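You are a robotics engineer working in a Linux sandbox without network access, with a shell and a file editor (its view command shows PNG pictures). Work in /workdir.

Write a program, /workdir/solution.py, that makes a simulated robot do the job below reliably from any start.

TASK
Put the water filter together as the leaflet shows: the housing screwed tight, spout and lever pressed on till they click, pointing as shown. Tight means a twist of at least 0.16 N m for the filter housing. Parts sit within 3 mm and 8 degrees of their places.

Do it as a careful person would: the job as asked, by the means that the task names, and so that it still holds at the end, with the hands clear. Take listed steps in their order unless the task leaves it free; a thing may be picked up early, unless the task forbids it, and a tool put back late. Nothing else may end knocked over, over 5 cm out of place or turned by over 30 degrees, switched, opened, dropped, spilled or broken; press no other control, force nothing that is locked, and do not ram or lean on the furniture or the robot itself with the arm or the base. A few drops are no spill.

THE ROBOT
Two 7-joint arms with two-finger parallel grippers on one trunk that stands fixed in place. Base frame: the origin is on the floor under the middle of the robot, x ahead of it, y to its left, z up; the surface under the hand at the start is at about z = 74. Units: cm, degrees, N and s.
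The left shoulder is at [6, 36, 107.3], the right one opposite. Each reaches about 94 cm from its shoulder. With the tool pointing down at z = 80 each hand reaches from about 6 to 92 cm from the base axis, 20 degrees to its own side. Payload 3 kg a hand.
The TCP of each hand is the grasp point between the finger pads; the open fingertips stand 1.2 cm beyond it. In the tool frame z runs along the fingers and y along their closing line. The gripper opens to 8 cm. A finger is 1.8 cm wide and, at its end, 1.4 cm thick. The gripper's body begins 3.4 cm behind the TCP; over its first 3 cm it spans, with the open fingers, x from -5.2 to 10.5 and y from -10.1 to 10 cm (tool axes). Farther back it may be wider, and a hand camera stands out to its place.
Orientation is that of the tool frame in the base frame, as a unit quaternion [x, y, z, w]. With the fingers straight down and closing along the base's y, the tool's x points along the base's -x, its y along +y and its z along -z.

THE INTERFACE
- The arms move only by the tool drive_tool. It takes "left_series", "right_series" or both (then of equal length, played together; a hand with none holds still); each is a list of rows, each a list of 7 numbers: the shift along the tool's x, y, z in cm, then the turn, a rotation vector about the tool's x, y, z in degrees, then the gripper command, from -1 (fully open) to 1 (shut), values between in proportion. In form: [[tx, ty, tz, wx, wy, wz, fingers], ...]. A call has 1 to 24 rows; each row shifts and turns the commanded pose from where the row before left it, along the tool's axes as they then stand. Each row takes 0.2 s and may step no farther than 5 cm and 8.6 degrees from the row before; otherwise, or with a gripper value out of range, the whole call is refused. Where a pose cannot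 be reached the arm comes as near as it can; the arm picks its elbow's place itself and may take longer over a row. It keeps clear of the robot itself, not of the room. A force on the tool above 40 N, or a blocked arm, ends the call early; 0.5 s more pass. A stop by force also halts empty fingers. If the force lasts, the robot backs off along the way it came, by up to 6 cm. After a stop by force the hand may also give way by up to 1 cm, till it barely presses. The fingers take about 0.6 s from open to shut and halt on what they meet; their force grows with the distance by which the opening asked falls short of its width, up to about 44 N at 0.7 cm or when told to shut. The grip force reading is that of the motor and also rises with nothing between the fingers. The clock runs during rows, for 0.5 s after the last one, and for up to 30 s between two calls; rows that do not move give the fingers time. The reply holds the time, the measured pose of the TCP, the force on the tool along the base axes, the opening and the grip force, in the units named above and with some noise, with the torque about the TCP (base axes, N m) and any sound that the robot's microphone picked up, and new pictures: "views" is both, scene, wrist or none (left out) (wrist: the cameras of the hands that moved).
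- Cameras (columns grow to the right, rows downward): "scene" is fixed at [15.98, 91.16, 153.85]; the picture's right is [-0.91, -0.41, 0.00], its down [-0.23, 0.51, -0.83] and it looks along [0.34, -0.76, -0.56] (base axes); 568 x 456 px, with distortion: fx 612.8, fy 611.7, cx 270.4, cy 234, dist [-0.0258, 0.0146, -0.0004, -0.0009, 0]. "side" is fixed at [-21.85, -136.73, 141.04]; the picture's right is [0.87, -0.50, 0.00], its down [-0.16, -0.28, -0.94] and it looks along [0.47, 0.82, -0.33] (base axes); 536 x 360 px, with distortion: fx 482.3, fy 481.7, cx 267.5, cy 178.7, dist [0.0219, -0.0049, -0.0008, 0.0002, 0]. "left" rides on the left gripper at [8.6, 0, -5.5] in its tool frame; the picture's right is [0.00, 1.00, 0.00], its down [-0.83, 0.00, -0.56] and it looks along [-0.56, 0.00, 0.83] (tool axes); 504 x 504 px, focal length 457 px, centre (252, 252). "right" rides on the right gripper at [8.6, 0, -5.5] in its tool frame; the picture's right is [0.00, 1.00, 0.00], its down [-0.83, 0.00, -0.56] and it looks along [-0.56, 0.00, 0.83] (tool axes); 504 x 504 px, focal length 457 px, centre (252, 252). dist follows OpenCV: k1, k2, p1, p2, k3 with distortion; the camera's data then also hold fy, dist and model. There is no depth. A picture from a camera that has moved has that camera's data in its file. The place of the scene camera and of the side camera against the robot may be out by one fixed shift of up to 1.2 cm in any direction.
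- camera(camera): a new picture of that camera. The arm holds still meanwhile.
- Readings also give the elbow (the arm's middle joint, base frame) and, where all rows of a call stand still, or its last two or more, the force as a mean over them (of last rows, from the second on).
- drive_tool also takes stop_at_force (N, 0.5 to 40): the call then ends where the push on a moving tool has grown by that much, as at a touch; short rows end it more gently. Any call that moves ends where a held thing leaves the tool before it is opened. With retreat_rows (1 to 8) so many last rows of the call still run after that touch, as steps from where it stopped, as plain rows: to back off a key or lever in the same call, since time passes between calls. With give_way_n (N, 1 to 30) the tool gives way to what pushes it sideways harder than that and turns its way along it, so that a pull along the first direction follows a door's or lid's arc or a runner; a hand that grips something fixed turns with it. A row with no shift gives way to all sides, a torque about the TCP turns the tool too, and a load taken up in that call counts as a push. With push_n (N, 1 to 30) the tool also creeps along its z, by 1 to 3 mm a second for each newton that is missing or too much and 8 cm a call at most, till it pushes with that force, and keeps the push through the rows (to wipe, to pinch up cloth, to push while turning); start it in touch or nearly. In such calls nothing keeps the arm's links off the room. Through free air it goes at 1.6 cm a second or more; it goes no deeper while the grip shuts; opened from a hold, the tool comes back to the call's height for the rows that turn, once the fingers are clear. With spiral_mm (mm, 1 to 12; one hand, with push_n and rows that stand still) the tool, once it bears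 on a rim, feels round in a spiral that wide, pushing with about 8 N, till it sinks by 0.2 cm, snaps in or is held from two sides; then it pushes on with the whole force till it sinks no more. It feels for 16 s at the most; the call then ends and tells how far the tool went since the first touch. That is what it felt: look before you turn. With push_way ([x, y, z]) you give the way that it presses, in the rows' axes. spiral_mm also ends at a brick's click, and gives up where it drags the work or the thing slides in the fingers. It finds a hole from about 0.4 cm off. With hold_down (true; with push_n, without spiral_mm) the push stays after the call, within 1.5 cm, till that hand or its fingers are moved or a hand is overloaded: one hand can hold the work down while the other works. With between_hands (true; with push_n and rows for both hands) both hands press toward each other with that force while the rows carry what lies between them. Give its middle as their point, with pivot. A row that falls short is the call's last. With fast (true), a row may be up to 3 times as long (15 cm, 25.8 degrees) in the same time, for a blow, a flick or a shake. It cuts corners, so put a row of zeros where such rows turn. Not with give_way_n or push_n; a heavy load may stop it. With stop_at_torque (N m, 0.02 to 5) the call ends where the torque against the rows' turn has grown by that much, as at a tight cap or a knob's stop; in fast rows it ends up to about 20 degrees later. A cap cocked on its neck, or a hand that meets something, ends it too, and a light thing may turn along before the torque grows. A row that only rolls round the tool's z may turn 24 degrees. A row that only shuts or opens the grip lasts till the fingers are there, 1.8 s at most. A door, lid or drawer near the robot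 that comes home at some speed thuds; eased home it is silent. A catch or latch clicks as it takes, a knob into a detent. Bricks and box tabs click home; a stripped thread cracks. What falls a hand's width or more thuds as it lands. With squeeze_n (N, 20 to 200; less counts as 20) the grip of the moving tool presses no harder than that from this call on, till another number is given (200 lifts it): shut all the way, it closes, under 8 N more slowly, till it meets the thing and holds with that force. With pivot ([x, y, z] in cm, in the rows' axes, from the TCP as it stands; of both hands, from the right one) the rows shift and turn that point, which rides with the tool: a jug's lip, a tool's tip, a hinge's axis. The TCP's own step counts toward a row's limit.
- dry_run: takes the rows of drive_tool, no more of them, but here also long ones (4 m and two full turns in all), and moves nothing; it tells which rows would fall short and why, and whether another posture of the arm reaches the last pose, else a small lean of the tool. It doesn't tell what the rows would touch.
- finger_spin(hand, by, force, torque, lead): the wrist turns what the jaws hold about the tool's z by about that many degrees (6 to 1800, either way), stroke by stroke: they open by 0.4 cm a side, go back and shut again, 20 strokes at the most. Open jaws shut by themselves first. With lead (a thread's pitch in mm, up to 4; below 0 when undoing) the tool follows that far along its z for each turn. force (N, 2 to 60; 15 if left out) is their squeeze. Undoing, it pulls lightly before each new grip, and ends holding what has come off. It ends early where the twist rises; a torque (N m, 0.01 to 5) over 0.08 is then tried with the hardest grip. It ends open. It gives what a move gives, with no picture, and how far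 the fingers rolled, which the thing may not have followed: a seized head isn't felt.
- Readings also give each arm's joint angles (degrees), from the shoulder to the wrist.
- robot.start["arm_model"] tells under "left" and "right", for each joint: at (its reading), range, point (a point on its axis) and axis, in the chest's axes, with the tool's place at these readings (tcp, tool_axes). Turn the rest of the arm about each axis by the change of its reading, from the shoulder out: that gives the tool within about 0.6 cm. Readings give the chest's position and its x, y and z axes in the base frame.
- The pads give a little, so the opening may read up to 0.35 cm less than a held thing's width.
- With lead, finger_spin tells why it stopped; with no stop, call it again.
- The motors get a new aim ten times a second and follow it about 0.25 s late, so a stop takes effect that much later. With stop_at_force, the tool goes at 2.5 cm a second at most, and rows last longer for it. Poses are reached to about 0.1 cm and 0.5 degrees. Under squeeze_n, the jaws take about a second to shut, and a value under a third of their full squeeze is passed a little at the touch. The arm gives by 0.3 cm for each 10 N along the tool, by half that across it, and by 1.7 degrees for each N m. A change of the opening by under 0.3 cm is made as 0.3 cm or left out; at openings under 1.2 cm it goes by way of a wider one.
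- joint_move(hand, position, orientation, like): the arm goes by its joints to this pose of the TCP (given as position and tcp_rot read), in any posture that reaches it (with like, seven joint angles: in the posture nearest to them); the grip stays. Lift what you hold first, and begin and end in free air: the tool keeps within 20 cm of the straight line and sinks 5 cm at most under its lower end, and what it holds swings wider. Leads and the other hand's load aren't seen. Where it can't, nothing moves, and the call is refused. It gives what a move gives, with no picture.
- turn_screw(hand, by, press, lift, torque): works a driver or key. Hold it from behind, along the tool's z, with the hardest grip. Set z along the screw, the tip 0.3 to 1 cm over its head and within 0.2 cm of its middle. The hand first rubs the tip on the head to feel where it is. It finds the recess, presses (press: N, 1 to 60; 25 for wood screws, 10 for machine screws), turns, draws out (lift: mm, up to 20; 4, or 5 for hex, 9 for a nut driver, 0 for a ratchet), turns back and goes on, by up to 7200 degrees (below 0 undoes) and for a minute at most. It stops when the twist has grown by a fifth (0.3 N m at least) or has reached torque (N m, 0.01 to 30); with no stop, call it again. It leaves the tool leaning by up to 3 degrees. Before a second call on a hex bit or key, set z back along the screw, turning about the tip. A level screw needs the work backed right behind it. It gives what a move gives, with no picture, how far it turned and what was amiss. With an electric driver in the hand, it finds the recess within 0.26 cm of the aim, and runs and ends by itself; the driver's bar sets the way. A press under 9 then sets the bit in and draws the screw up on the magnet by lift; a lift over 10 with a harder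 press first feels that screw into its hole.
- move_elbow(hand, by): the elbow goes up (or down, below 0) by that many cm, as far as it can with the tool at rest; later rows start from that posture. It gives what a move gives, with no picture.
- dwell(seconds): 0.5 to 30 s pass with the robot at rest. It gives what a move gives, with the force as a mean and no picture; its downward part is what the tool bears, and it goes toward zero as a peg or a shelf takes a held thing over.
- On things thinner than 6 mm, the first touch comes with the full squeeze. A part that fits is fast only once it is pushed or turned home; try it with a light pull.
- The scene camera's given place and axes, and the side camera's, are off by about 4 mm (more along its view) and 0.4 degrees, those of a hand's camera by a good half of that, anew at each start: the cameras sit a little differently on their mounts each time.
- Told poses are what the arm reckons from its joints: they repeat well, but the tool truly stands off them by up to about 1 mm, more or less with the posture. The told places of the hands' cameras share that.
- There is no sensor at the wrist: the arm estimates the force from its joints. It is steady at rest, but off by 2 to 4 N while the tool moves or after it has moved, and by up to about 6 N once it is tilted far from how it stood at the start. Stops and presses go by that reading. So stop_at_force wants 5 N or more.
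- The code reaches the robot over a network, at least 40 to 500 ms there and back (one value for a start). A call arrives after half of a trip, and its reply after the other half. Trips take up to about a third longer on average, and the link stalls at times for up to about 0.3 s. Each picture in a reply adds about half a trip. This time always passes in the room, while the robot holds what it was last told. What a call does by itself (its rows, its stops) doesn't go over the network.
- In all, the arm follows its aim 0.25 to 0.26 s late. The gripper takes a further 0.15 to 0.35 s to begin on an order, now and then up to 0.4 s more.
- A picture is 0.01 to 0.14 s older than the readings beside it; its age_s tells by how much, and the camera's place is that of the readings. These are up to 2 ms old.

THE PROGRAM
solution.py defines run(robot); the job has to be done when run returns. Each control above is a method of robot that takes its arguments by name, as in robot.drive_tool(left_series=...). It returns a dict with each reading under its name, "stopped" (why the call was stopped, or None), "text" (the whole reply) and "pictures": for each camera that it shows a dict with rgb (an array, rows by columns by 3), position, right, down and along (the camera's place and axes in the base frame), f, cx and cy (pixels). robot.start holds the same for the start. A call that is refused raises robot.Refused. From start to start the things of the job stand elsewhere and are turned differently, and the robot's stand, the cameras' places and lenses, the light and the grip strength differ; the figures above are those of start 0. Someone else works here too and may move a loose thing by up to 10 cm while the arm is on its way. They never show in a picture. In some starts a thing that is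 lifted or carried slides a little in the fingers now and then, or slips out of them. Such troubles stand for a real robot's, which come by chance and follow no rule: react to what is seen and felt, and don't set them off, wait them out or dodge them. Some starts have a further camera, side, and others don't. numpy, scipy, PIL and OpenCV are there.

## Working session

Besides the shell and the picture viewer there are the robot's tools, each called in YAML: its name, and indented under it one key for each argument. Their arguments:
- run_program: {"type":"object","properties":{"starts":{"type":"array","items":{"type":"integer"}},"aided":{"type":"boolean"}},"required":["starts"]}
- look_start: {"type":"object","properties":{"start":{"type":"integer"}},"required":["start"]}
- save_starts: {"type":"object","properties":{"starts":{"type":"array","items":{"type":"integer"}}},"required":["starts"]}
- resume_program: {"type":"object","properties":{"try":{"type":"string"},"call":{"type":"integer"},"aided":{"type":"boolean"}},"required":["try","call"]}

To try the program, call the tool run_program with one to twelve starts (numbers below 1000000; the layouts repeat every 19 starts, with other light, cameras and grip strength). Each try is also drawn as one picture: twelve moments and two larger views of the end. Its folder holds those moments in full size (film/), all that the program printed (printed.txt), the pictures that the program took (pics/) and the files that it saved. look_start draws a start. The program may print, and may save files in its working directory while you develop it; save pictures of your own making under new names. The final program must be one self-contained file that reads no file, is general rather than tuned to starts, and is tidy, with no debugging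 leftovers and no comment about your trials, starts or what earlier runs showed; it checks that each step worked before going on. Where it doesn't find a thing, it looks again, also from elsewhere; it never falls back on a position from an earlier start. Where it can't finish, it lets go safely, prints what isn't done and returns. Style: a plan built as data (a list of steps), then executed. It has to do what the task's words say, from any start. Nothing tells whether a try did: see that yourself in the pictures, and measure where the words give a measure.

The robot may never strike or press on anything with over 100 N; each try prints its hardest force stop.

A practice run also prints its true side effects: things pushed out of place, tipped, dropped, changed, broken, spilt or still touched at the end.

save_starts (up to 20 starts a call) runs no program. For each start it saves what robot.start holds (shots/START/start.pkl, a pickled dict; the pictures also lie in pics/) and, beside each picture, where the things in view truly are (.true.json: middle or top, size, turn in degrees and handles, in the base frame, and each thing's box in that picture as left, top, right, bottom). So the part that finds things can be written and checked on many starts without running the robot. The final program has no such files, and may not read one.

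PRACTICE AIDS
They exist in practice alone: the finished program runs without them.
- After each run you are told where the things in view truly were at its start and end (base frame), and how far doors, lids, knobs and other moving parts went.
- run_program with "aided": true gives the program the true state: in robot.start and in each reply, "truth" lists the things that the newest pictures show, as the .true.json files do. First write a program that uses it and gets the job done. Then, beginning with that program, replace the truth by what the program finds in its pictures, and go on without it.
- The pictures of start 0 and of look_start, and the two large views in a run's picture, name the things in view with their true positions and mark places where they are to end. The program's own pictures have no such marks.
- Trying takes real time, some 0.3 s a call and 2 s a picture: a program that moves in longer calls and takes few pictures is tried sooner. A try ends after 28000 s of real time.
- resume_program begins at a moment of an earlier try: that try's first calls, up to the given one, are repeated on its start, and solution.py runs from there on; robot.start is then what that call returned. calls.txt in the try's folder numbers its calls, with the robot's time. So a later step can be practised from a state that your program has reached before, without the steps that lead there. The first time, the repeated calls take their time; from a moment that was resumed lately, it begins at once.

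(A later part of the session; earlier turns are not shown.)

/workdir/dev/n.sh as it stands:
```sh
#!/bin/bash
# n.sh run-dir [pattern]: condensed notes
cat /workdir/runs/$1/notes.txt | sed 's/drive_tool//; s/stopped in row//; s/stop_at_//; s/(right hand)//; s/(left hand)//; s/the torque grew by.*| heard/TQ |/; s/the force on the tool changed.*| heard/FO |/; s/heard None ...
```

run_program:
  starts: [147,154,155,156,157,158,159,160,161,162]
  aided: true

```text
start 147: the program ran to its end; ended at 658 s after 331 calls; force stops 0; side effects: none; picture: runs/054_start147/film.png
truly, at the start (base frame, cm): water filter base middle [52.4, -8.3, 76.9], turned -97.0 degrees; rubber seal middle [36.7, -4.8, 74.6], turned -56.0 degrees; carbon cartridge middle [28.9, 13.9, 77.6], turned 35.0 degrees; pleated sleeve middle [41.7, 6.9, 78.2], turned -107.0 degrees; cartridge stopper middle [33.6, 3.6, 75.3], turned -24.0 degrees; filter housing middle [48.0, -30.0, 77.6], turned -88.0 degrees; filter spout middle [32.3, -32.6, 81.1], turned -105.0 degrees; filter lever middle [59.3, 4.9, 74.9], turned -46.0 degrees; spout stand middle [33.5, -28.1, 75.3], turned -105.0 degrees; leaflet middle [75.5, -5.3, 87.3], turned -83.0 degrees; divider middle [36.5, -52.9, 77.0], turned -180.0 degrees; upper tier middle [52.5, -50.0, 75.6], turned -180.0 degrees; divider middle [36.5, -57.1, 77.0], turned -180.0 degrees; divider rack middle [36.5, -55.0, 75.1], turned -90.0 degrees; inner lid middle [52.5, -59.5, 74.9], turned -180.0 degrees; sesame brittle packet middle [43.5, 31.8, 75.3], turned -2.0 degrees
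truly, at the end (base frame, cm): water filter base middle [52.7, -8.3, 76.9], turned -104.0 degrees; rubber seal middle [52.7, -4.9, 77.2], turned -61.0 degrees; carbon cartridge middle [52.7, -4.9, 81.4], turned 20.0 degrees; pleated sleeve middle [52.8, -4.9, 80.8], turned -121.0 degrees; cartridge stopper middle [52.7, -4.9, 85.5], turned -38.0 degrees; filter housing middle [52.7, -4.9, 83.1], turned 159.0 degrees; filter spout middle [51.7, -15.9, 83.0], turned -105.0 degrees; filter lever middle [47.2, -11.5, 78.0], turned -104.0 degrees; divider middle [36.5, -52.9, 77.0], turned -180.0 degrees; divider middle [36.5, -57.1, 77.0], turned -180.0 degrees; divider rack middle [36.5, -55.0, 75.1], turned -90.0 degrees; teal mailer right outer wall middle [38.5, 47.8, 74.1], turned to -0.0 degrees (shut 90.0, open 0.0); teal mailer middle [38.5, 59.0, 74.1], turned -90.0 degrees; teal mailer right wall top middle [38.5, 44.8, 74.1], turned to 0.0 degrees (shut 90.0, open 0.0); teal mailer right front ear middle [30.6, 48.4, 74.1], turned to -0.0 degrees (shut 90.0, open 0.0); teal mailer right back ear middle [46.4, 48.4, 74.1], turned to 0.0 degrees (shut 90.0, open 0.0)
truly, parts that move: teal mailer right outer wall turns from 90 (shut) to 0 (open) degrees: -0 at the start, -0 to -0 on the way, -0 at the end; teal mailer right wall top turns from 90 (shut) to 0 (open) degrees: 0 at the start, 0 to 0 on the way, 0 at the end; teal mailer right front ear turns from 90 (shut) to 0 (open) degrees: -0 at the start, -0 to -0 on the way, -0 at the end; teal mailer right back ear turns from 90 (shut) to 0 (open) degrees: 0 at the start, 0 to 0 on the way, 0 at the end; teal mailer right inner wall turns from 90 (shut) to 0 (open) degrees: 0 at the start, 0 to 0 on the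 way, 0 at the end; teal mailer front wall turns from 90 (shut) to 0 (open) degrees: 0 at the start, 0 to 0 on the way, 0 at the end; teal mailer back wall turns from 90 (shut) to 0 (open) degrees: -0 at the start, -0 to -0 on the way, -0 at the end
Setback while trying to put the seal on: a part slipped out of the right hand
Setback while trying to put the housing on: a part slipped out of the right hand
Setback while trying to put the housing on: the left arm fell short: it found no way there; nothing moved
Setback while trying to press the spout on till it clicks: the left arm fell short: it found no way there; nothing moved

start 154: the program ran to its end; ended at 488 s after 286 calls; force stops 0; side effects: none; picture: runs/054_start154/film.png
truly, at the start (base frame, cm): water filter base middle [69.7, 3.2, 76.9], turned -103.0 degrees; rubber seal middle [63.3, -12.3, 74.6], turned 93.0 degrees; carbon cartridge middle [43.8, 18.8, 77.6], turned 153.0 degrees; pleated sleeve middle [55.4, 17.8, 78.2], turned 5.0 degrees; cartridge stopper middle [62.0, -25.0, 75.3], turned 39.0 degrees; filter housing middle [50.8, -1.7, 77.6], turned 40.0 degrees; filter spout middle [49.3, -25.0, 81.1], turned -74.0 degrees; filter lever middle [56.4, 24.9, 74.9], turned 0.0 degrees; spout stand middle [48.0, -20.5, 75.3], turned -74.0 degrees; divider middle [51.5, -42.9, 77.0], turned -180.0 degrees; leaflet middle [89.2, -0.6, 87.3], turned -89.0 degrees; sesame brittle packet middle [58.5, 41.8, 75.3], turned -2.0 degrees; divider middle [51.5, -47.1, 77.0], turned -180.0 degrees; divider rack middle [51.5, -45.0, 75.1], turned -90.0 degrees; upper tier middle [67.5, -40.0, 75.6], turned -180.0 degrees; inner lid middle [67.5, -49.5, 74.9], turned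 -180.0 degrees
truly, at the end (base frame, cm): water filter base middle [69.5, 3.3, 76.9], turned -102.0 degrees; rubber seal middle [69.3, 6.7, 77.2], turned 91.0 degrees; carbon cartridge middle [69.3, 6.7, 81.4], turned -150.0 degrees; pleated sleeve middle [69.4, 6.7, 80.8], turned 9.0 degrees; cartridge stopper middle [69.3, 6.7, 85.5], turned 38.0 degrees; filter housing middle [69.3, 6.7, 83.1], turned 174.0 degrees; filter spout middle [68.8, -4.4, 83.0], turned -101.0 degrees; filter lever middle [64.1, -0.2, 78.0], turned -100.0 degrees; divider middle [51.5, -47.1, 77.0], turned -180.0 degrees; divider middle [51.5, -42.9, 77.0], turned -180.0 degrees; teal mailer right front ear middle [45.6, 58.4, 74.1], turned to -0.0 degrees (shut 90.0, open 0.0); divider rack middle [51.5, -45.0, 75.1], turned -90.0 degrees; teal mailer right inner wall middle [53.5, 51.8, 74.1], turned to 0.0 degrees (shut 90.0, open 0.0); teal mailer right wall top middle [53.5, 54.8, 74.1], turned to 0.0 degrees (shut 90.0, open 0.0); teal mailer right outer wall middle [53.5, 57.7, 74.1], turned to -0.0 degrees (shut 90.0, open 0.0); teal mailer front wall middle [45.5, 69.0, 74.1], turned to 0.0 degrees (shut 90.0, open 0.0)
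truly, parts that move: teal mailer right inner wall turns from 90 (shut) to 0 (open) degrees: 0 at the start, 0 to 0 on the way, 0 at the end; teal mailer right wall top turns from 90 (shut) to 0 (open) degrees: 0 at the start, 0 to 0 on the way, 0 at the end; teal mailer right outer wall turns from 90 (shut) to 0 (open) degrees: -0 at the start, -0 to -0 on the way, -0 at the end; teal mailer right back ear turns from 90 (shut) to 0 (open) degrees: 0 at the start, 0 to 0 on the way, 0 at the end; teal mailer back wall turns from 90 (shut) to 0 (open) degrees: -0 at the start, -0 to -0 on the way, -0 at the end; teal mailer right lid wing turns from 90 (shut) to 0 (open) degrees: 0 at the start, 0 to 0 on the way, 0 at the end; teal mailer right front ear turns from 90 (shut) to 0 (open) degrees: -0 at the start, -0 to -0 on the way, -0 at the end; teal mailer front wall turns from 90 (shut) to 0 (open) degrees: 0 at the start, 0 to 0 on the way, 0 at the end
Setback while trying to put the cartridge on: a part slipped out of the right hand

start 155: the program ran to its end; ended at 518 s after 267 calls; force stops 0; side effects: none; picture: runs/054_start155/film.png
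truly, at the start (base frame, cm): water filter base middle [53.5, 11.3, 76.9], turned 80.0 degrees; rubber seal middle [35.9, -11.3, 74.6], turned 140.0 degrees; carbon cartridge middle [39.0, 16.3, 77.6], turned 84.0 degrees; pleated sleeve middle [48.5, 26.6, 78.2], turned -161.0 degrees; cartridge stopper middle [37.3, 1.6, 75.3], turned -55.0 degrees; filter housing middle [55.6, -12.8, 77.6], turned -127.0 degrees; filter spout middle [43.3, -11.4, 81.1], turned -86.0 degrees; filter lever middle [40.9, 33.9, 74.9], turned 42.0 degrees; upper tier middle [57.5, -30.0, 75.6], turned -180.0 degrees; sesame brittle packet middle [48.5, 51.8, 75.3], turned -2.0 degrees; inner lid middle [57.5, -39.5, 74.9], turned -180.0 degrees; divider middle [41.5, -32.9, 77.0], turned -180.0 degrees; divider middle [41.5, -37.1, 77.0], turned -180.0 degrees; leaflet middle [82.7, 7.0, 87.3], turned -93.0 degrees; spout stand middle [43.0, -6.7, 75.3], turned -86.0 degrees; divider rack middle [41.5, -35.0, 75.1], turned -90.0 degrees
truly, at the end (base frame, cm): water filter base middle [53.6, 11.2, 76.9], turned 80.0 degrees; rubber seal middle [54.0, 7.8, 77.2], turned 154.0 degrees; carbon cartridge middle [54.0, 7.7, 81.4], turned 88.0 degrees; pleated sleeve middle [54.0, 7.7, 80.8], turned -155.0 degrees; cartridge stopper middle [54.0, 7.7, 85.5], turned -49.0 degrees; filter housing middle [53.9, 7.8, 83.1], turned 176.0 degrees; filter spout middle [54.0, 18.9, 83.0], turned 80.0 degrees; filter lever middle [58.9, 14.9, 78.0], turned 81.0 degrees; omelette cup middle [42.5, -59.5, 76.1], turned -99.0 degrees; sesame brittle packet middle [48.5, 51.8, 75.3], turned -2.0 degrees; divider middle [41.5, -37.1, 77.0], turned -180.0 degrees; teal mailer right inner wall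 middle [43.5, 61.8, 74.1], turned to 0.0 degrees (shut 90.0, open 0.0); bean cup middle [42.0, -69.0, 76.1], turned -84.0 degrees; rice tier middle [54.5, -55.0, 76.1], turned -90.0 degrees; divider middle [41.5, -32.9, 77.0], turned -180.0 degrees; teal mailer right wall top middle [43.5, 64.8, 74.1], turned to 0.0 degrees (shut 90.0, open 0.0)
truly, parts that move: teal mailer right inner wall turns from 90 (shut) to 0 (open) degrees: 0 at the start, 0 to 0 on the way, 0 at the end; teal mailer right wall top turns from 90 (shut) to 0 (open) degrees: 0 at the start, 0 to 0 on the way, 0 at the end; teal mailer right front ear turns from 90 (shut) to 0 (open) degrees: -0 at the start, -0 to -0 on the way, -0 at the end; teal mailer right outer wall turns from 90 (shut) to 0 (open) degrees: -0 at the start, -0 to -0 on the way, -0 at the end; teal mailer right back ear turns from 90 (shut) to 0 (open) degrees: 0 at the start, 0 to 0 on the way, 0 at the end; teal mailer front wall turns from 90 (shut) to 0 (open) degrees: 0 at the start, 0 to 0 on the way, 0 at the end

start 156: the program ran to its end; ended at 445 s after 256 calls; force stops 0; side effects: none; picture: runs/054_start156/film.png
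truly, at the start (base frame, cm): water filter base middle [66.1, 0.2, 76.9], turned 83.0 degrees; rubber seal middle [54.9, 9.0, 74.6], turned 79.0 degrees; carbon cartridge middle [49.5, 15.0, 77.6], turned 80.0 degrees; pleated sleeve middle [79.4, 17.3, 78.2], turned -88.0 degrees; cartridge stopper middle [44.3, -18.5, 75.3], turned -99.0 degrees; filter housing middle [72.2, -20.0, 77.6], turned -78.0 degrees; filter spout middle [57.7, -22.8, 81.1], turned -76.0 degrees; filter lever middle [54.8, 18.6, 74.9], turned -14.0 degrees; spout stand middle [56.5, -18.3, 75.3], turned -76.0 degrees; divider middle [51.5, -47.9, 77.0], turned -180.0 degrees; sesame brittle packet middle [58.5, 36.8, 75.3], turned -2.0 degrees; upper tier middle [67.5, -45.0, 75.6], turned -180.0 degrees; divider middle [51.5, -52.1, 77.0], turned -180.0 degrees; divider rack middle [51.5, -50.0, 75.1], turned -90.0 degrees; leaflet middle [90.2, -15.0, 87.3], turned -90.0 degrees
truly, at the end (base frame, cm): water filter base middle [66.1, 0.2, 76.9], turned 83.0 degrees; rubber seal middle [66.6, -3.2, 77.2], turned 74.0 degrees; carbon cartridge middle [66.6, -3.2, 81.4], turned 73.0 degrees; pleated sleeve middle [66.6, -3.2, 80.8], turned -97.0 degrees; cartridge stopper middle [66.6, -3.3, 85.5], turned -91.0 degrees; filter housing middle [66.6, -3.2, 83.1], turned 135.0 degrees; filter spout middle [66.2, 7.9, 83.0], turned 83.0 degrees; filter lever middle [71.3, 4.1, 78.0], turned 83.0 degrees; divider middle [51.5, -52.1, 77.0], turned -180.0 degrees; divider middle [51.5, -47.9, 77.0], turned -180.0 degrees; teal mailer right front ear middle [45.6, 53.4, 74.1], turned to -0.0 degrees (shut 90.0, open 0.0); divider rack middle [51.5, -50.0, 75.1], turned -90.0 degrees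; teal mailer front wall middle [45.5, 64.0, 74.1], turned to 0.0 degrees (shut 90.0, open 0.0); teal mailer right outer wall middle [53.5, 52.8, 74.1], turned to -0.0 degrees (shut 90.0, open 0.0); teal mailer right wall top middle [53.5, 49.8, 74.1], turned to 0.0 degrees (shut 90.0, open 0.0); teal mailer right inner wall middle [53.5, 46.9, 74.1], turned to 0.0 degrees (shut 90.0, open 0.0)
truly, parts that move: teal mailer right front ear turns from 90 (shut) to 0 (open) degrees: -0 at the start, -0 to -0 on the way, -0 at the end; teal mailer front wall turns from 90 (shut) to 0 (open) degrees: 0 at the start, 0 to 0 on the way, 0 at the end; teal mailer right outer wall turns from 90 (shut) to 0 (open) degrees: -0 at the start, -0 to -0 on the way, -0 at the end; teal mailer right wall top turns from 90 (shut) to 0 (open) degrees: 0 at the start, 0 to 0 on the way, 0 at the end; teal mailer right inner wall turns from 90 (shut) to 0 (open) degrees: 0 at the start, 0 to 0 on the way, 0 at the end; teal mailer right back ear turns from 90 (shut) to 0 (open) degrees: 0 at the start, 0 to 0 on the way, 0 at the end; teal mailer left front ear turns from 90 (shut) to 0 (open) degrees: -0 at the start, -0 to -0 on the way, -0 at the end; teal mailer right lid wing turns from 90 (shut) to 0 (open) degrees: 0 at the start, 0 to 0 on the way, 0 at the end

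start 157: the program ran to its end; ended at 522 s after 304 calls; force stops 0; side effects: none; picture: runs/054_start157/film.png
truly, at the start (base frame, cm): water filter base middle [55.6, -5.1, 76.9], turned -76.0 degrees; rubber seal middle [61.2, 21.6, 74.6], turned -30.0 degrees; carbon cartridge middle [66.8, 28.8, 77.6], turned 51.0 degrees; pleated sleeve middle [33.7, 27.1, 78.2], turned 13.0 degrees; cartridge stopper middle [55.3, -20.6, 75.3], turned -56.0 degrees; filter housing middle [37.8, 7.3, 77.6], turned -91.0 degrees; filter spout middle [38.6, -23.5, 81.1], turned -81.0 degrees; filter lever middle [53.0, 13.4, 74.9], turned -172.0 degrees; divider middle [41.5, -42.9, 77.0], turned -180.0 degrees; upper tier middle [57.5, -40.0, 75.6], turned -180.0 degrees; divider middle [41.5, -47.1, 77.0], turned -180.0 degrees; divider rack middle [41.5, -45.0, 75.1], turned -90.0 degrees; spout stand middle [37.8, -18.9, 75.3], turned -81.0 degrees; inner lid middle [57.5, -49.5, 74.9], turned -180.0 degrees; leaflet middle [76.8, -9.3, 87.3], turned -95.0 degrees; sesame brittle packet middle [48.5, 41.8, 75.3], turned -2.0 degrees
truly, at the end (base frame, cm): water filter base middle [55.4, -4.7, 76.9], turned -83.0 degrees; rubber seal middle [54.1, -1.6, 77.2], turned -38.0 degrees; carbon cartridge middle [54.1, -1.6, 81.4], turned 46.0 degrees; pleated sleeve middle [54.1, -1.6, 80.8], turned 5.0 degrees; cartridge stopper middle [54.1, -1.6, 85.5], turned -64.0 degrees; filter housing middle [54.1, -1.6, 83.1], turned -170.0 degrees; filter spout middle [57.3, -12.2, 83.0], turned -84.0 degrees; filter lever middle [51.5, -9.8, 78.0], turned -83.0 degrees; divider middle [41.5, -47.1, 77.0], turned -180.0 degrees; divider middle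 [41.5, -42.9, 77.0], turned -180.0 degrees; divider rack middle [41.5, -45.0, 75.1], turned -90.0 degrees; teal mailer right inner wall middle [43.5, 51.8, 74.1], turned to 0.0 degrees (shut 90.0, open 0.0); teal mailer right wall top middle [43.5, 54.8, 74.1], turned to 0.0 degrees (shut 90.0, open 0.0); teal mailer right front ear middle [35.6, 58.4, 74.1], turned to -0.0 degrees (shut 90.0, open 0.0); teal mailer right outer wall middle [43.5, 57.7, 74.1], turned to -0.0 degrees (shut 90.0, open 0.0); sesame brittle packet middle [48.5, 41.8, 75.3], turned -2.0 degrees
truly, parts that move: teal mailer right inner wall turns from 90 (shut) to 0 (open) degrees: 0 at the start, 0 to 0 on the way, 0 at the end; teal mailer right wall top turns from 90 (shut) to 0 (open) degrees: 0 at the start, 0 to 0 on the way, 0 at the end; teal mailer right front ear turns from 90 (shut) to 0 (open) degrees: -0 at the start, -0 to -0 on the way, -0 at the end; teal mailer right outer wall turns from 90 (shut) to 0 (open) degrees: -0 at the start, -0 to -0 on the way, -0 at the end; teal mailer right back ear turns from 90 (shut) to 0 (open) degrees: 0 at the start, 0 to 0 on the way, 0 at the end; teal mailer front wall turns from 90 (shut) to 0 (open) degrees: 0 at the start, 0 to 0 on the way, 0 at the end; teal mailer right lid wing turns from 90 (shut) to 0 (open) degrees: 0 at the start, 0 to 0 on the way, 0 at the end
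Setback while trying to press the spout on till it clicks: the spout does not go down to its seat
Setback while trying to press the spout on till it clicks: the spout does not go down to its seat

start 158: the program ran to its end; ended at 435 s after 265 calls; force stops 0; side effects: none; picture: runs/054_start158/film.png
truly, at the start (base frame, cm): water filter base middle [67.5, -3.3, 76.9], turned -130.0 degrees; rubber seal middle [43.4, 10.4, 74.6], turned -156.0 degrees; carbon cartridge middle [61.1, 21.6, 77.6], turned 40.0 degrees; pleated sleeve middle [49.1, -1.5, 78.2], turned -163.0 degrees; cartridge stopper middle [44.5, -10.7, 75.3], turned -49.0 degrees; filter housing middle [71.3, -22.5, 77.6], turned 109.0 degrees; filter spout middle [56.8, -27.2, 81.1], turned -91.0 degrees; filter lever middle [49.7, 13.2, 74.9], turned 127.0 degrees; divider middle [51.5, -42.9, 77.0], turned -180.0 degrees; divider middle [51.5, -47.1, 77.0], turned -180.0 degrees; spout stand middle [56.8, -22.6, 75.3], turned -91.0 degrees; divider rack middle [51.5, -45.0, 75.1], turned -90.0 degrees; upper tier middle [67.5, -40.0, 75.6], turned -180.0 degrees; sesame brittle packet middle [58.5, 41.8, 75.3], turned -2.0 degrees; inner lid middle [67.5, -49.5, 74.9], turned -180.0 degrees; teal mailer right inner wall middle [53.5, 51.9, 74.1], turned to 0.0 degrees (shut 90.0, open 0.0)
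truly, at the end (base frame, cm): water filter base middle [67.4, -2.8, 76.9], turned -135.0 degrees; rubber seal middle [69.1, 0.2, 77.2], turned -155.0 degrees; carbon cartridge middle [69.1, 0.2, 81.4], turned 40.0 degrees; pleated sleeve middle [69.1, 0.2, 80.8], turned -163.0 degrees; cartridge stopper middle [69.1, 0.1, 85.5], turned -50.0 degrees; filter housing middle [69.2, 0.1, 83.1], turned 104.0 degrees; filter spout middle [62.6, -8.8, 83.0], turned -137.0 degrees; filter lever middle [61.0, -2.7, 78.0], turned -134.0 degrees; divider middle [51.5, -47.1, 77.0], turned -180.0 degrees; divider middle [51.5, -42.9, 77.0], turned -180.0 degrees; teal mailer right front ear middle [45.6, 58.4, 74.1], turned to -0.0 degrees (shut 90.0, open 0.0); divider rack middle [51.5, -45.0, 75.1], turned -90.0 degrees; teal mailer right inner wall middle [53.5, 51.9, 74.1], turned to 0.0 degrees (shut 90.0, open 0.0); teal mailer right wall top middle [53.5, 54.8, 74.1], turned to 0.0 degrees (shut 90.0, open 0.0); teal mailer right outer wall middle [53.5, 57.8, 74.1], turned to -0.0 degrees (shut 90.0, open 0.0); teal mailer front wall middle [45.5, 69.0, 74.1], turned to 0.0 degrees (shut 90.0, open 0.0)
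truly, parts that move: teal mailer right inner wall turns from 90 (shut) to 0 (open) degrees: 0 at the start, 0 to 0 on the way, 0 at the end; teal mailer right front ear turns from 90 (shut) to 0 (open) degrees: -0 at the start, -0 to -0 on the way, -0 at the end; teal mailer right wall top turns from 90 (shut) to 0 (open) degrees: 0 at the start, 0 to 0 on the way, 0 at the end; teal mailer right outer wall turns from 90 (shut) to 0 (open) degrees: -0 at the start, -0 to -0 on the way, -0 at the end; teal mailer front wall turns from 90 (shut) to 0 (open) degrees: 0 at the start, 0 to 0 on the way, 0 at the end; teal mailer right back ear turns from 90 (shut) to 0 (open) degrees: 0 at the start, 0 to 0 on the way, 0 at the end
Setback while trying to put the stopper on: the fingers closed to 0.0 cm, not on the stopper

start 159: the program ran to its end; ended at 682 s after 346 calls; force stops 0; side effects: none; picture: runs/054_start159/film.png
truly, at the start (base frame, cm): water filter base middle [48.0, -8.4, 76.9], turned 13.0 degrees; rubber seal middle [65.1, -9.3, 74.6], turned 36.0 degrees; carbon cartridge middle [71.5, 17.1, 77.6], turned 100.0 degrees; pleated sleeve middle [47.2, 7.1, 78.2], turned -90.0 degrees; cartridge stopper middle [31.5, -9.6, 75.3], turned 31.0 degrees; filter housing middle [59.2, -28.7, 77.6], turned 44.0 degrees; filter spout middle [45.7, -37.6, 81.1], turned -66.0 degrees; filter lever middle [63.4, 0.9, 74.9], turned -161.0 degrees; spout stand middle [43.8, -33.3, 75.3], turned -66.0 degrees; divider middle [41.5, -52.9, 77.0], turned -180.0 degrees; sesame brittle packet middle [48.5, 31.8, 75.3], turned -2.0 degrees; upper tier middle [57.5, -50.0, 75.6], turned -180.0 degrees; divider middle [41.5, -57.1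, 77.0], turned -180.0 degrees; divider rack middle [41.5, -55.0, 75.1], turned -90.0 degrees; leaflet middle [80.8, -7.5, 87.3], turned -90.0 degrees; teal mailer right inner wall middle [43.5, 41.8, 74.1], turned to 0.0 degrees (shut 90.0, open 0.0)
truly, at the end (base frame, cm): water filter base middle [47.5, -8.1, 76.9], turned 20.0 degrees; rubber seal middle [44.7, -10.1, 77.2], turned 35.0 degrees; carbon cartridge middle [44.7, -10.1, 81.4], turned 106.0 degrees; pleated sleeve middle [44.8, -10.1, 80.8], turned -86.0 degrees; cartridge stopper middle [44.8, -10.1, 85.5], turned 37.0 degrees; filter housing middle [44.7, -10.0, 83.1], turned 157.0 degrees; filter spout middle [54.4, -4.6, 83.0], turned 20.0 degrees; filter lever middle [53.3, -10.8, 78.0], turned 20.0 degrees; divider middle [41.5, -52.9, 77.0], turned -180.0 degrees; divider middle [41.5, -57.1, 77.0], turned -180.0 degrees; divider rack middle [41.5, -55.0, 75.1], turned -90.0 degrees; teal mailer right front ear middle [35.6, 48.4, 74.1], turned to -0.0 degrees (shut 90.0, open 0.0); teal mailer right outer wall middle [43.5, 47.7, 74.1], turned to -0.0 degrees (shut 90.0, open 0.0); teal mailer front wall middle [35.5, 59.0, 74.1], turned to 0.0 degrees (shut 90.0, open 0.0); teal mailer middle [43.5, 59.0, 74.1], turned -90.0 degrees; teal mailer right wall top middle [43.5, 44.8, 74.1], turned to 0.0 degrees (shut 90.0, open 0.0)
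truly, parts that move: teal mailer right inner wall turns from 90 (shut) to 0 (open) degrees: 0 at the start, 0 to 0 on the way, 0 at the end; teal mailer right wall top turns from 90 (shut) to 0 (open) degrees: 0 at the start, 0 to 0 on the way, 0 at the end; teal mailer right front ear turns from 90 (shut) to 0 (open) degrees: -0 at the start, -0 to -0 on the way, -0 at the end; teal mailer right outer wall turns from 90 (shut) to 0 (open) degrees: -0 at the start, -0 to -0 on the way, -0 at the end; teal mailer front wall turns from 90 (shut) to 0 (open) degrees: 0 at the start, 0 to 0 on the way, 0 at the end; teal mailer right back ear turns from 90 (shut) to 0 (open) degrees: 0 at the start, 0 to 0 on the way, 0 at the end; teal mailer back wall turns from 90 (shut) to 0 (open) degrees: -0 at the start, -0 to -0 on the way, -0 at the end; teal mailer right lid wing turns from 90 (shut) to 0 (open) degrees: 0 at the start, 0 to 0 on the way, 0 at the end
Setback while trying to press the lever on till it clicks: a part slipped out of the right hand

start 160: the program ran to its end; ended at 497 s after 276 calls; force stops 0; side effects: none; picture: runs/054_start160/film.png
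truly, at the start (base frame, cm): water filter base middle [50.4, 17.1, 76.9], turned -176.0 degrees; rubber seal middle [56.1, 31.0, 74.6], turned -94.0 degrees; carbon cartridge middle [45.7, 36.7, 77.6], turned -34.0 degrees; pleated sleeve middle [57.6, 2.1, 78.2], turned -82.0 degrees; cartridge stopper middle [35.8, -8.1, 75.3], turned -52.0 degrees; filter housing middle [57.9, -16.6, 77.6], turned 160.0 degrees; filter spout middle [49.1, -5.5, 81.1], turned -73.0 degrees; filter lever middle [32.1, 15.6, 74.9], turned 2.0 degrees; sesame brittle packet middle [48.5, 51.8, 75.3], turned -2.0 degrees; upper tier middle [57.5, -30.0, 75.6], turned -180.0 degrees; spout stand middle [47.8, -1.0, 75.3], turned -74.0 degrees; leaflet middle [81.8, 8.8, 87.3], turned -86.0 degrees; inner lid middle [57.5, -39.5, 74.9], turned -180.0 degrees; teal mailer right inner wall middle [43.5, 61.8, 74.1], turned to 0.0 degrees (shut 90.0, open 0.0); divider middle [41.5, -32.9, 77.0], turned -180.0 degrees; teal mailer right wall top middle [43.5, 64.8, 74.1], turned to 0.0 degrees (shut 90.0, open 0.0)
truly, at the end (base frame, cm): water filter base middle [50.4, 17.3, 76.9], turned -177.0 degrees; rubber seal middle [53.7, 18.3, 77.2], turned -99.0 degrees; carbon cartridge middle [53.7, 18.4, 81.4], turned -29.0 degrees; pleated sleeve middle [53.7, 18.3, 80.8], turned -79.0 degrees; cartridge stopper middle [53.7, 18.4, 85.5], turned -48.0 degrees; filter housing middle [53.7, 18.4, 83.1], turned 123.0 degrees; filter spout middle [42.8, 15.9, 83.0], turned -176.0 degrees; filter lever middle [45.6, 21.6, 78.0], turned -175.0 degrees; omelette cup middle [42.5, -59.5, 76.1], turned -99.0 degrees; sesame brittle packet middle [48.5, 51.8, 75.3], turned -2.0 degrees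; divider middle [41.5, -37.1, 77.0], turned -180.0 degrees; teal mailer right inner wall middle [43.5, 61.8, 74.1], turned to 0.0 degrees (shut 90.0, open 0.0); bean cup middle [42.0, -69.0, 76.1], turned -84.0 degrees; rice tier middle [54.5, -55.0, 76.1], turned -90.0 degrees; divider middle [41.5, -32.9, 77.0], turned -180.0 degrees; divider rack middle [41.5, -35.0, 75.1], turned -90.0 degrees
truly, parts that move: teal mailer right inner wall turns from 90 (shut) to 0 (open) degrees: 0 at the start, 0 to 0 on the way, 0 at the end; teal mailer right wall top turns from 90 (shut) to 0 (open) degrees: 0 at the start, 0 to 0 on the way, 0 at the end; teal mailer right front ear turns from 90 (shut) to 0 (open) degrees: -0 at the start, -0 to -0 on the way, -0 at the end; teal mailer right outer wall turns from 90 (shut) to 0 (open) degrees: -0 at the start, -0 to -0 on the way, -0 at the end; teal mailer right back ear turns from 90 (shut) to 0 (open) degrees: 0 at the start, 0 to 0 on the way, 0 at the end

start 161: the program ran to its end; ended at 798 s after 442 calls; force stops 0; side effects: none; picture: runs/054_start161/film.png
truly, at the start (base frame, cm): water filter base middle [53.9, 7.4, 76.9], turned 10.0 degrees; rubber seal middle [44.1, 21.6, 74.6], turned 122.0 degrees; carbon cartridge middle [33.8, 6.9, 77.6], turned -56.0 degrees; pleated sleeve middle [37.2, 31.5, 78.2], turned 124.0 degrees; cartridge stopper middle [51.6, -21.0, 75.3], turned 65.0 degrees; filter housing middle [46.7, -9.9, 77.6], turned 84.0 degrees; filter spout middle [33.3, -14.6, 81.1], turned -104.0 degrees; filter lever middle [30.3, 16.6, 74.9], turned 174.0 degrees; divider middle [36.5, -37.9, 77.0], turned -180.0 degrees; upper tier middle [52.5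, -35.0, 75.6], turned -180.0 degrees; leaflet middle [77.6, 11.5, 87.3], turned -92.0 degrees; divider middle [36.5, -42.1, 77.0], turned -180.0 degrees; divider rack middle [36.5, -40.0, 75.1], turned -90.0 degrees; inner lid middle [52.5, -44.5, 74.9], turned -180.0 degrees; spout stand middle [34.5, -10.1, 75.3], turned -104.0 degrees; sesame brittle packet middle [43.5, 46.8, 75.3], turned -2.0 degrees
truly, at the end (base frame, cm): water filter base middle [53.8, 7.3, 76.9], turned 9.0 degrees; rubber seal middle [50.6, 5.9, 77.2], turned 116.0 degrees; carbon cartridge middle [50.7, 6.0, 81.4], turned -60.0 degrees; pleated sleeve middle [50.7, 6.0, 80.8], turned 117.0 degrees; cartridge stopper middle [50.6, 6.0, 85.5], turned 58.0 degrees; filter housing middle [50.6, 6.0, 83.1], turned 173.0 degrees; filter spout middle [63.9, 13.5, 75.1], turned 21.0 degrees; filter lever middle [30.3, 16.6, 74.9], turned 174.0 degrees; divider middle [36.5, -42.1, 77.0], turned -180.0 degrees; sesame brittle packet middle [43.5, 46.8, 75.3], turned -2.0 degrees; divider middle [36.5, -37.9, 77.0], turned -180.0 degrees; teal mailer right inner wall middle [38.5, 56.8, 74.1], turned to 0.0 degrees (shut 90.0, open 0.0); omelette cup middle [37.5, -64.5, 76.1], turned -99.0 degrees; teal mailer right wall top middle [38.5, 59.8, 74.1], turned to 0.0 degrees (shut 90.0, open 0.0); rice tier middle [49.5, -60.0, 76.1], turned -90.0 degrees; divider rack middle [36.5, -40.0, 75.1], turned -90.0 degrees
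truly, parts that move: teal mailer right inner wall turns from 90 (shut) to 0 (open) degrees: 0 at the start, 0 to 0 on the way, 0 at the end; teal mailer right wall top turns from 90 (shut) to 0 (open) degrees: 0 at the start, 0 to 0 on the way, 0 at the end; teal mailer right outer wall turns from 90 (shut) to 0 (open) degrees: -0 at the start, -0 to -0 on the way, -0 at the end; teal mailer right back ear turns from 90 (shut) to 0 (open) degrees: 0 at the start, 0 to 0 on the way, 0 at the end; teal mailer right lid wing turns from 90 (shut) to 0 (open) degrees: 0 at the start, 0 to 0 on the way, 0 at the end; teal mailer back wall turns from 90 (shut) to 0 (open) degrees: -0 at the start, -0 to -0 on the way, -0 at the end; teal mailer lid turns from 90 (shut) to 0 (open) degrees: -0 at the start, -0 to -0 on the way, -0 at the end
Setback while trying to press the spout on till it clicks: a part slipped out of the left hand
Setback while trying to press the spout on till it clicks: the spout does not go down to its seat
Setback while trying to press the spout on till it clicks: no hand can bring the spout to its seat
Setback while trying to press the spout on till it clicks: no hand can bring the spout to its seat
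Setback while trying to press the spout on till it clicks: no hand can bring the spout to its seat
Setback while trying to press the spout on till it clicks: the spout is not to be seen
Setback while trying to press the spout on till it clicks: no hand can bring the spout to its seat
Setback while trying to press the spout on till it clicks: no hand can bring the spout to its seat
Setback while trying to press the spout on till it clicks: the spout is not to be seen
Setback while trying to press the spout on till it clicks: no hand can bring the spout to its seat
Not done: press the spout on till it clicks: no hand can bring the spout to its seat
Not done: press the lever on till it clicks

start 162: the program ran to its end; ended at 570 s after 263 calls; force stops 0; side effects: none; picture: runs/054_start162/film.png
truly, at the start (base frame, cm): water filter base middle [60.8, 3.9, 76.9], turned 140.0 degrees; rubber seal middle [58.6, 20.8, 74.6], turned 152.0 degrees; carbon cartridge middle [69.8, 27.0, 77.6], turned 47.0 degrees; pleated sleeve middle [45.0, 11.8, 78.2], turned 9.0 degrees; cartridge stopper middle [68.9, -16.7, 75.3], turned -48.0 degrees; filter housing middle [59.7, -25.9, 77.6], turned -1.0 degrees; filter spout middle [38.6, -13.1, 81.1], turned -88.0 degrees; filter lever middle [44.6, 4.5, 74.9], turned 120.0 degrees; sesame brittle packet middle [53.5, 41.8, 75.3], turned -2.0 degrees; upper tier middle [62.5, -40.0, 75.6], turned -180.0 degrees; divider middle [46.5, -42.9, 77.0], turned -180.0 degrees; teal mailer right inner wall middle [48.5, 51.9, 74.1], turned to 0.0 degrees (shut 90.0, open 0.0); divider middle [46.5, -47.1, 77.0], turned -180.0 degrees; divider rack middle [46.5, -45.0, 75.1], turned -90.0 degrees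; teal mailer right wall top middle [48.5, 54.8, 74.1], turned to 0.0 degrees (shut 90.0, open 0.0); teal mailer right back ear middle [56.4, 58.4, 74.1], turned to 0.0 degrees (shut 90.0, open 0.0)
truly, at the end (base frame, cm): water filter base middle [60.6, 3.2, 76.9], turned 141.0 degrees; rubber seal middle [63.8, 1.8, 77.2], turned 158.0 degrees; carbon cartridge middle [63.7, 1.8, 81.4], turned 51.0 degrees; pleated sleeve middle [63.8, 1.8, 80.8], turned 14.0 degrees; cartridge stopper middle [63.7, 1.8, 85.5], turned -40.0 degrees; filter housing middle [63.8, 1.8, 83.1], turned -159.0 degrees; filter spout middle [54.1, 7.3, 83.0], turned 141.0 degrees; filter lever middle [60.0, 9.6, 78.0], turned 141.0 degrees; divider middle [46.5, -47.1, 77.0], turned -180.0 degrees; divider middle [46.5, -42.9, 77.0], turned -180.0 degrees; teal mailer right front ear middle [40.6, 58.4, 74.1], turned to -0.0 degrees (shut 90.0, open 0.0); divider rack middle [46.5, -45.0, 75.1], turned -90.0 degrees; teal mailer right inner wall middle [48.5, 51.9, 74.1], turned to 0.0 degrees (shut 90.0, open 0.0); teal mailer right wall top middle [48.5, 54.8, 74.1], turned to 0.0 degrees (shut 90.0, open 0.0); teal mailer right outer wall middle [48.5, 57.8, 74.1], turned to -0.0 degrees (shut 90.0, open 0.0); sesame brittle packet middle [53.5, 41.8, 75.3], turned -2.0 degrees
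truly, parts that move: teal mailer right inner wall turns from 90 (shut) to 0 (open) degrees: 0 at the start, 0 to 0 on the way, 0 at the end; teal mailer right wall top turns from 90 (shut) to 0 (open) degrees: 0 at the start, 0 to 0 on the way, 0 at the end; teal mailer right back ear turns from 90 (shut) to 0 (open) degrees: 0 at the start, 0 to 0 on the way, 0 at the end; teal mailer right front ear turns from 90 (shut) to 0 (open) degrees: -0 at the start, -0 to -0 on the way, -0 at the end; teal mailer right outer wall turns from 90 (shut) to 0 (open) degrees: -0 at the start, -0 to -0 on the way, -0 at the end; teal mailer front wall turns from 90 (shut) to 0 (open) degrees: 0 at the start, 0 to 0 on the way, 0 at the end; teal mailer right lid wing turns from 90 (shut) to 0 (open) degrees: 0 at the start, 0 to 0 on the way, 0 at the end
Setback while trying to put the housing on: the housing is not where it was
```

```bash
cd /workdir/dev; ./n.sh 054_start161 . 190 | awk '/TAKE spout/{f=1} f' | grep -vE 'note (stand|lever)' | head -75
```

```text
174  302.9 TAKE spout left tilt 0 worth 4.6
184  313.2   note spout [ 33.36 -14.56  81.08] h-103.9 l3.1 ERR [ 0.06  0.04 -0.02] Y -104.0 tilt 3 sup 0.60 score 1.16
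189  321.3   load spout [ 33.45 -14.28  83.47] h-103.9 l0.3 ERR [0.05 0.02 0.07] Y -105.0 tilt 1 sup 1.23 w 0.9 inhand [ 0.08 -0.01  8.7 ]
189  321.3 SEAT
190  324.4   SLID spout [-2.07  8.02 12.34] tilt 91 z 75.1 w 0.0
190  324.4    *  {} |  4 : the held thing left the tool; the comman |  z 90.23 F [-1.3, -0.3, -1.7] T [0.01, -0.09, 0.14] w 0.0 j7 -35.0 base [53.8, 7.3] 9.0 spout [-13.3 -19.9   1.1] y-47 t
190  324.4 TROUBLE in seat a part slipped out of the left hand
192  326.8 LOOK_FOR
192  326.8 LOOK_NEAR
198  335.2   note base [53.68  7.14 76.89] h7.9 l0.0 ERR [-0.12 -0.16 -0.01] Y 9.0 tilt 0 sup 0.65 score 1.48
198  335.2   note spout [ 44.16 -15.34  74.78] h-36.6 l93.4 ERR [ 0.06  0.06 -0.02] Y -37.0 tilt 93 sup 0.45 score 0.90
198  335.2 TAKE spout left tilt 62 worth 0.2
208  350.8   note spout [ 44.08 -15.12  74.77] h-38.0 l93.4 ERR [-0.02  0.28 -0.03] Y -37.0 tilt 93 sup 0.31 score 0.63
213  359.2   load spout [ 43.98 -15.27  76.11] h-37.9 l90.1 ERR [-0.02  0.03 -0.89] Y -37.0 tilt 93 sup 1.28 w 0.84 inhand [ 4.09 -0.    4.49]
213  359.2 SET_DOWN
215  365.6   load spout [61.03  8.19 87.03] h-11.6 l1.1 ERR [-0.17 -0.71  0.03] Y -12.0 tilt 3 sup 0.82 w 0.84 inhand [ 4.08 -0.11  4.49]
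215  365.6   note base [53.76  7.3  76.89] h8.6 l0.0 ERR [-0.04 -0.   -0.01] Y 9.0 tilt 0 sup 0.60 score 0.58
218  368.7   load spout [61.18  8.46 85.07] h-11.7 l0.3 ERR [-0.22 -0.74  0.07] Y -11.0 tilt 4 sup 0.91 w 0.84 inhand [ 4.07 -0.1   4.5 ]
218  368.7   note base [53.77  7.23 76.89] h8.7 l0.0 ERR [-0.03 -0.07 -0.01] Y 9.0 tilt 0 sup 0.49 score 0.69
220  371.4    *  {'force': 6} |  4 : FO  z 84.43 F [2.2, -3.3, 4.0] T [0.56, 0.09, -0.05] w 0.84 j7 -141.7 base [53.8, 7.3] 9.0 spout [ 7.8  1.6 10.5] y-20 t4
221  373.0    *  {'force': 12} |  5 : FO  z 84.42 F [1.7, -5.2, 3.5] T [0.67, 0.01, -0.09] w 0.84 j7 -141.3 base [53.8, 7.3] 9.0 spout [ 7.8  1.6 10.5] y-20 t4
222  390.2   SLID spout [-0.23  0.02 -0.42] tilt 4 z 84.5 w 0.84
222  390.2    *  {'push_n': 8, 'spiral_mm': 3}  |  z 84.21 F [3.6, -4.4, 11.4] T [0.45, -0.06, -0.22] w 0.84 j7 -141.4 base [53.8, 7.3] 9.0 spout [ 7.9  1.6 10.5] y-15 t4
222  390.2 TROUBLE in set_down the spout does not go down to its seat
223  391.4 SET_DOWN
225  393.6   load spout [61.07  8.38 89.38] h-10.8 l0.9 ERR [-0.23 -1.02 -0.02] Y -3.0 tilt 4 sup 0.82 w 0.84 inhand [ 3.93 -0.01  4.55]
225  393.6   note base [53.76  7.29 76.89] h8.4 l0.0 ERR [-0.04 -0.01 -0.01] Y 9.0 tilt 0 sup 0.65 score 0.55
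228  397.6   load spout [61.13  8.43 85.09] h-12.3 l1.4 ERR [-0.27 -1.07 -0.01] Y -4.0 tilt 4 sup 0.79 w 0.84 inhand [3.89 0.1  4.55]
228  397.6   note base [53.77  7.27 76.89] h8.5 l0.0 ERR [-0.03 -0.03 -0.01] Y 9.0 tilt 0 sup 0.49 score 0.72
230  398.9   load spout [61.23  8.42 85.09] h-11.6 l0.1 ERR [-0.27 -1.08 -0.01] Y -4.0 tilt 4 sup 0.81 w 0.84 inhand [3.89 0.11 4.55]
230  398.9   note base [53.77  7.3  76.89] h8.6 l0.0 ERR [-0.03  0.   -0.01] Y 9.0 tilt 0 sup 0.56 score 0.64
232  402.0    *  {'force': 6} |  5 : FO  z 84.23 F [1.7, -2.4, 4.5] T [0.66, -0.06, 0.02] w 0.84 j7 -137.8 base [53.8, 7.3] 9.0 spout [ 8.   2.  10.4] y-12 t5
233  403.6    *  {'force': 12} |  5 : FO  z 84.22 F [0.8, -3.0, 4.2] T [0.61, -0.05, -0.04] w 0.84 j7 -137.8 base [53.8, 7.3] 9.0 spout [ 8.   2.  10.4] y-12 t5
234  413.1    *  {'push_n': 8, 'spiral_mm': 3} |  3 : it sank and bears again, or is held from |  z 82.78 F [2.4, -4.6, 2.3] T [0.48, 0.02, -0.19] w 0.84 j7 -139.5 base [53.8, 7.3] 9.0 spout
234  413.1   note spout [61.18  8.43 82.96] h-11.3 l0.0 ERR [-0.32 -1.07 -2.14] Y -4.0 tilt 4 sup 0.56 score 0.64
235  414.3   MOVED filter spout [-1.3  0.3 -3.1] to [60.3, 10.4, 79.9] tilt 38 dyaw 13.0 hand 3
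237  417.1   MOVED filter spout [ 3.5  2.1 -5. ] to [63.9, 13.5, 75.1] tilt 94 dyaw -2.0 hand 17
237  417.1   SET at lean 0 base [53.8, 7.3] 9.0 spout [10.9  5.4  1.1] y12 t94
237  417.1 TAKE spout right tilt 0 worth 5.1
248  431.8   note spout [58.63 11.63 76.28] h-166.7 l80.1 ERR [-5.27 -1.87  1.18] Y 21.0 tilt 94 sup 0.45 score 1.16
248  431.8 SURVEY
263  457.3   note base [53.71  7.27 76.89] h8.5 l0.0 ERR [-0.09 -0.03 -0.01] Y 9.0 tilt 0 sup 0.64 score 1.53
263  457.3   note spout [63.83 13.47 74.78] h23.4 l93.4 ERR [-0.07 -0.03 -0.32] Y 21.0 tilt 94 sup 0.48 score 0.93
263  457.3 TROUBLE in put no hand can bring the spout to its seat
263  457.3 SURVEY
277  483.1   note base [53.71  7.25 76.88] h8.7 l0.0 ERR [-0.09 -0.05 -0.02] Y 9.0 tilt 0 sup 0.63 score 1.51
277  483.1   note spout [63.85 13.47 74.78] h22.9 l93.4 ERR [-0.05 -0.03 -0.32] Y 21.0 tilt 94 sup 0.48 score 0.92
277  483.1 TROUBLE in put no hand can bring the spout to its seat
277  483.1 SURVEY
291  508.7   note base [53.69  7.26 76.88] h8.6 l0.0 ERR [-0.11 -0.04 -0.02] Y 9.0 tilt 0 sup 0.64 score 1.52
291  508.7 TROUBLE in put no hand can bring the spout to its seat
291  508.7 LOOK_FOR
291  508.7 LOOK_NEAR
295  518.8   note base [53.73  7.2  76.88] h8.4 l0.0 ERR [-0.07 -0.1  -0.02] Y 9.0 tilt 0 sup 0.63 score 1.52
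295  518.8 SURVEY
309  540.7   note base [53.7   7.28 76.87] h8.6 l0.0 ERR [-0.1  -0.02 -0.03] Y 9.0 tilt 0 sup 0.64 score 1.51
309  540.7 SURVEY
327  573.0   note base [53.7   7.25 76.87] h8.6 l0.0 ERR [-0.1  -0.05 -0.03] Y 9.0 tilt 0 sup 0.63 score 1.53
327  573.0 TROUBLE in look_for the spout is not to be seen
327  573.0 LOOK_FOR
327  573.0 LOOK_NEAR
331  585.9   note base [53.7   7.13 76.86] h7.7 l0.0 ERR [-0.1  -0.17 -0.04] Y 9.0 tilt 0 sup 0.64 score 1.51
331  585.9 SURVEY
345  610.6   note base [53.7   7.26 76.86] h8.5 l0.0 ERR [-0.1  -0.04 -0.04] Y 9.0 tilt 0 sup 0.64 score 1.52
345  610.6   note spout [63.83 13.48 74.78] h23.1 l93.4 ERR [-0.07 -0.02 -0.32] Y 21.0 tilt 94 sup 0.47 score 0.85
345  610.6 SURVEY
359  641.0   note base [53.7   7.25 76.86] h8.6 l0.0 ERR [-0.1  -0.05 -0.04] Y 9.0 tilt 0 sup 0.64 score 1.56
359  641.0   note spout [63.8  13.47 74.78] h23.3 l93.4 ERR [-0.1  -0.03 -0.32] Y 21.0 tilt 94 sup 0.66 score 1.17
359  641.0 TROUBLE in put no hand can bring the spout to its seat
359  641.0 SURVEY
373  664.9   note base [53.71  7.25 76.85] h8.6 l0.0 ERR [-0.09 -0.05 -0.05] Y 9.0 tilt 0 sup 0.63 score 1.52
373  664.9 TROUBLE in put no hand can bring the spout to its seat
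373  664.9 LOOK_FOR
373  664.9 LOOK_NEAR
377  675.6   note base [53.72  7.13 76.85] h8.4 l0.0 ERR [-0.08 -0.17 -0.05] Y 9.0 tilt 0 sup 0.64 score 1.51
```

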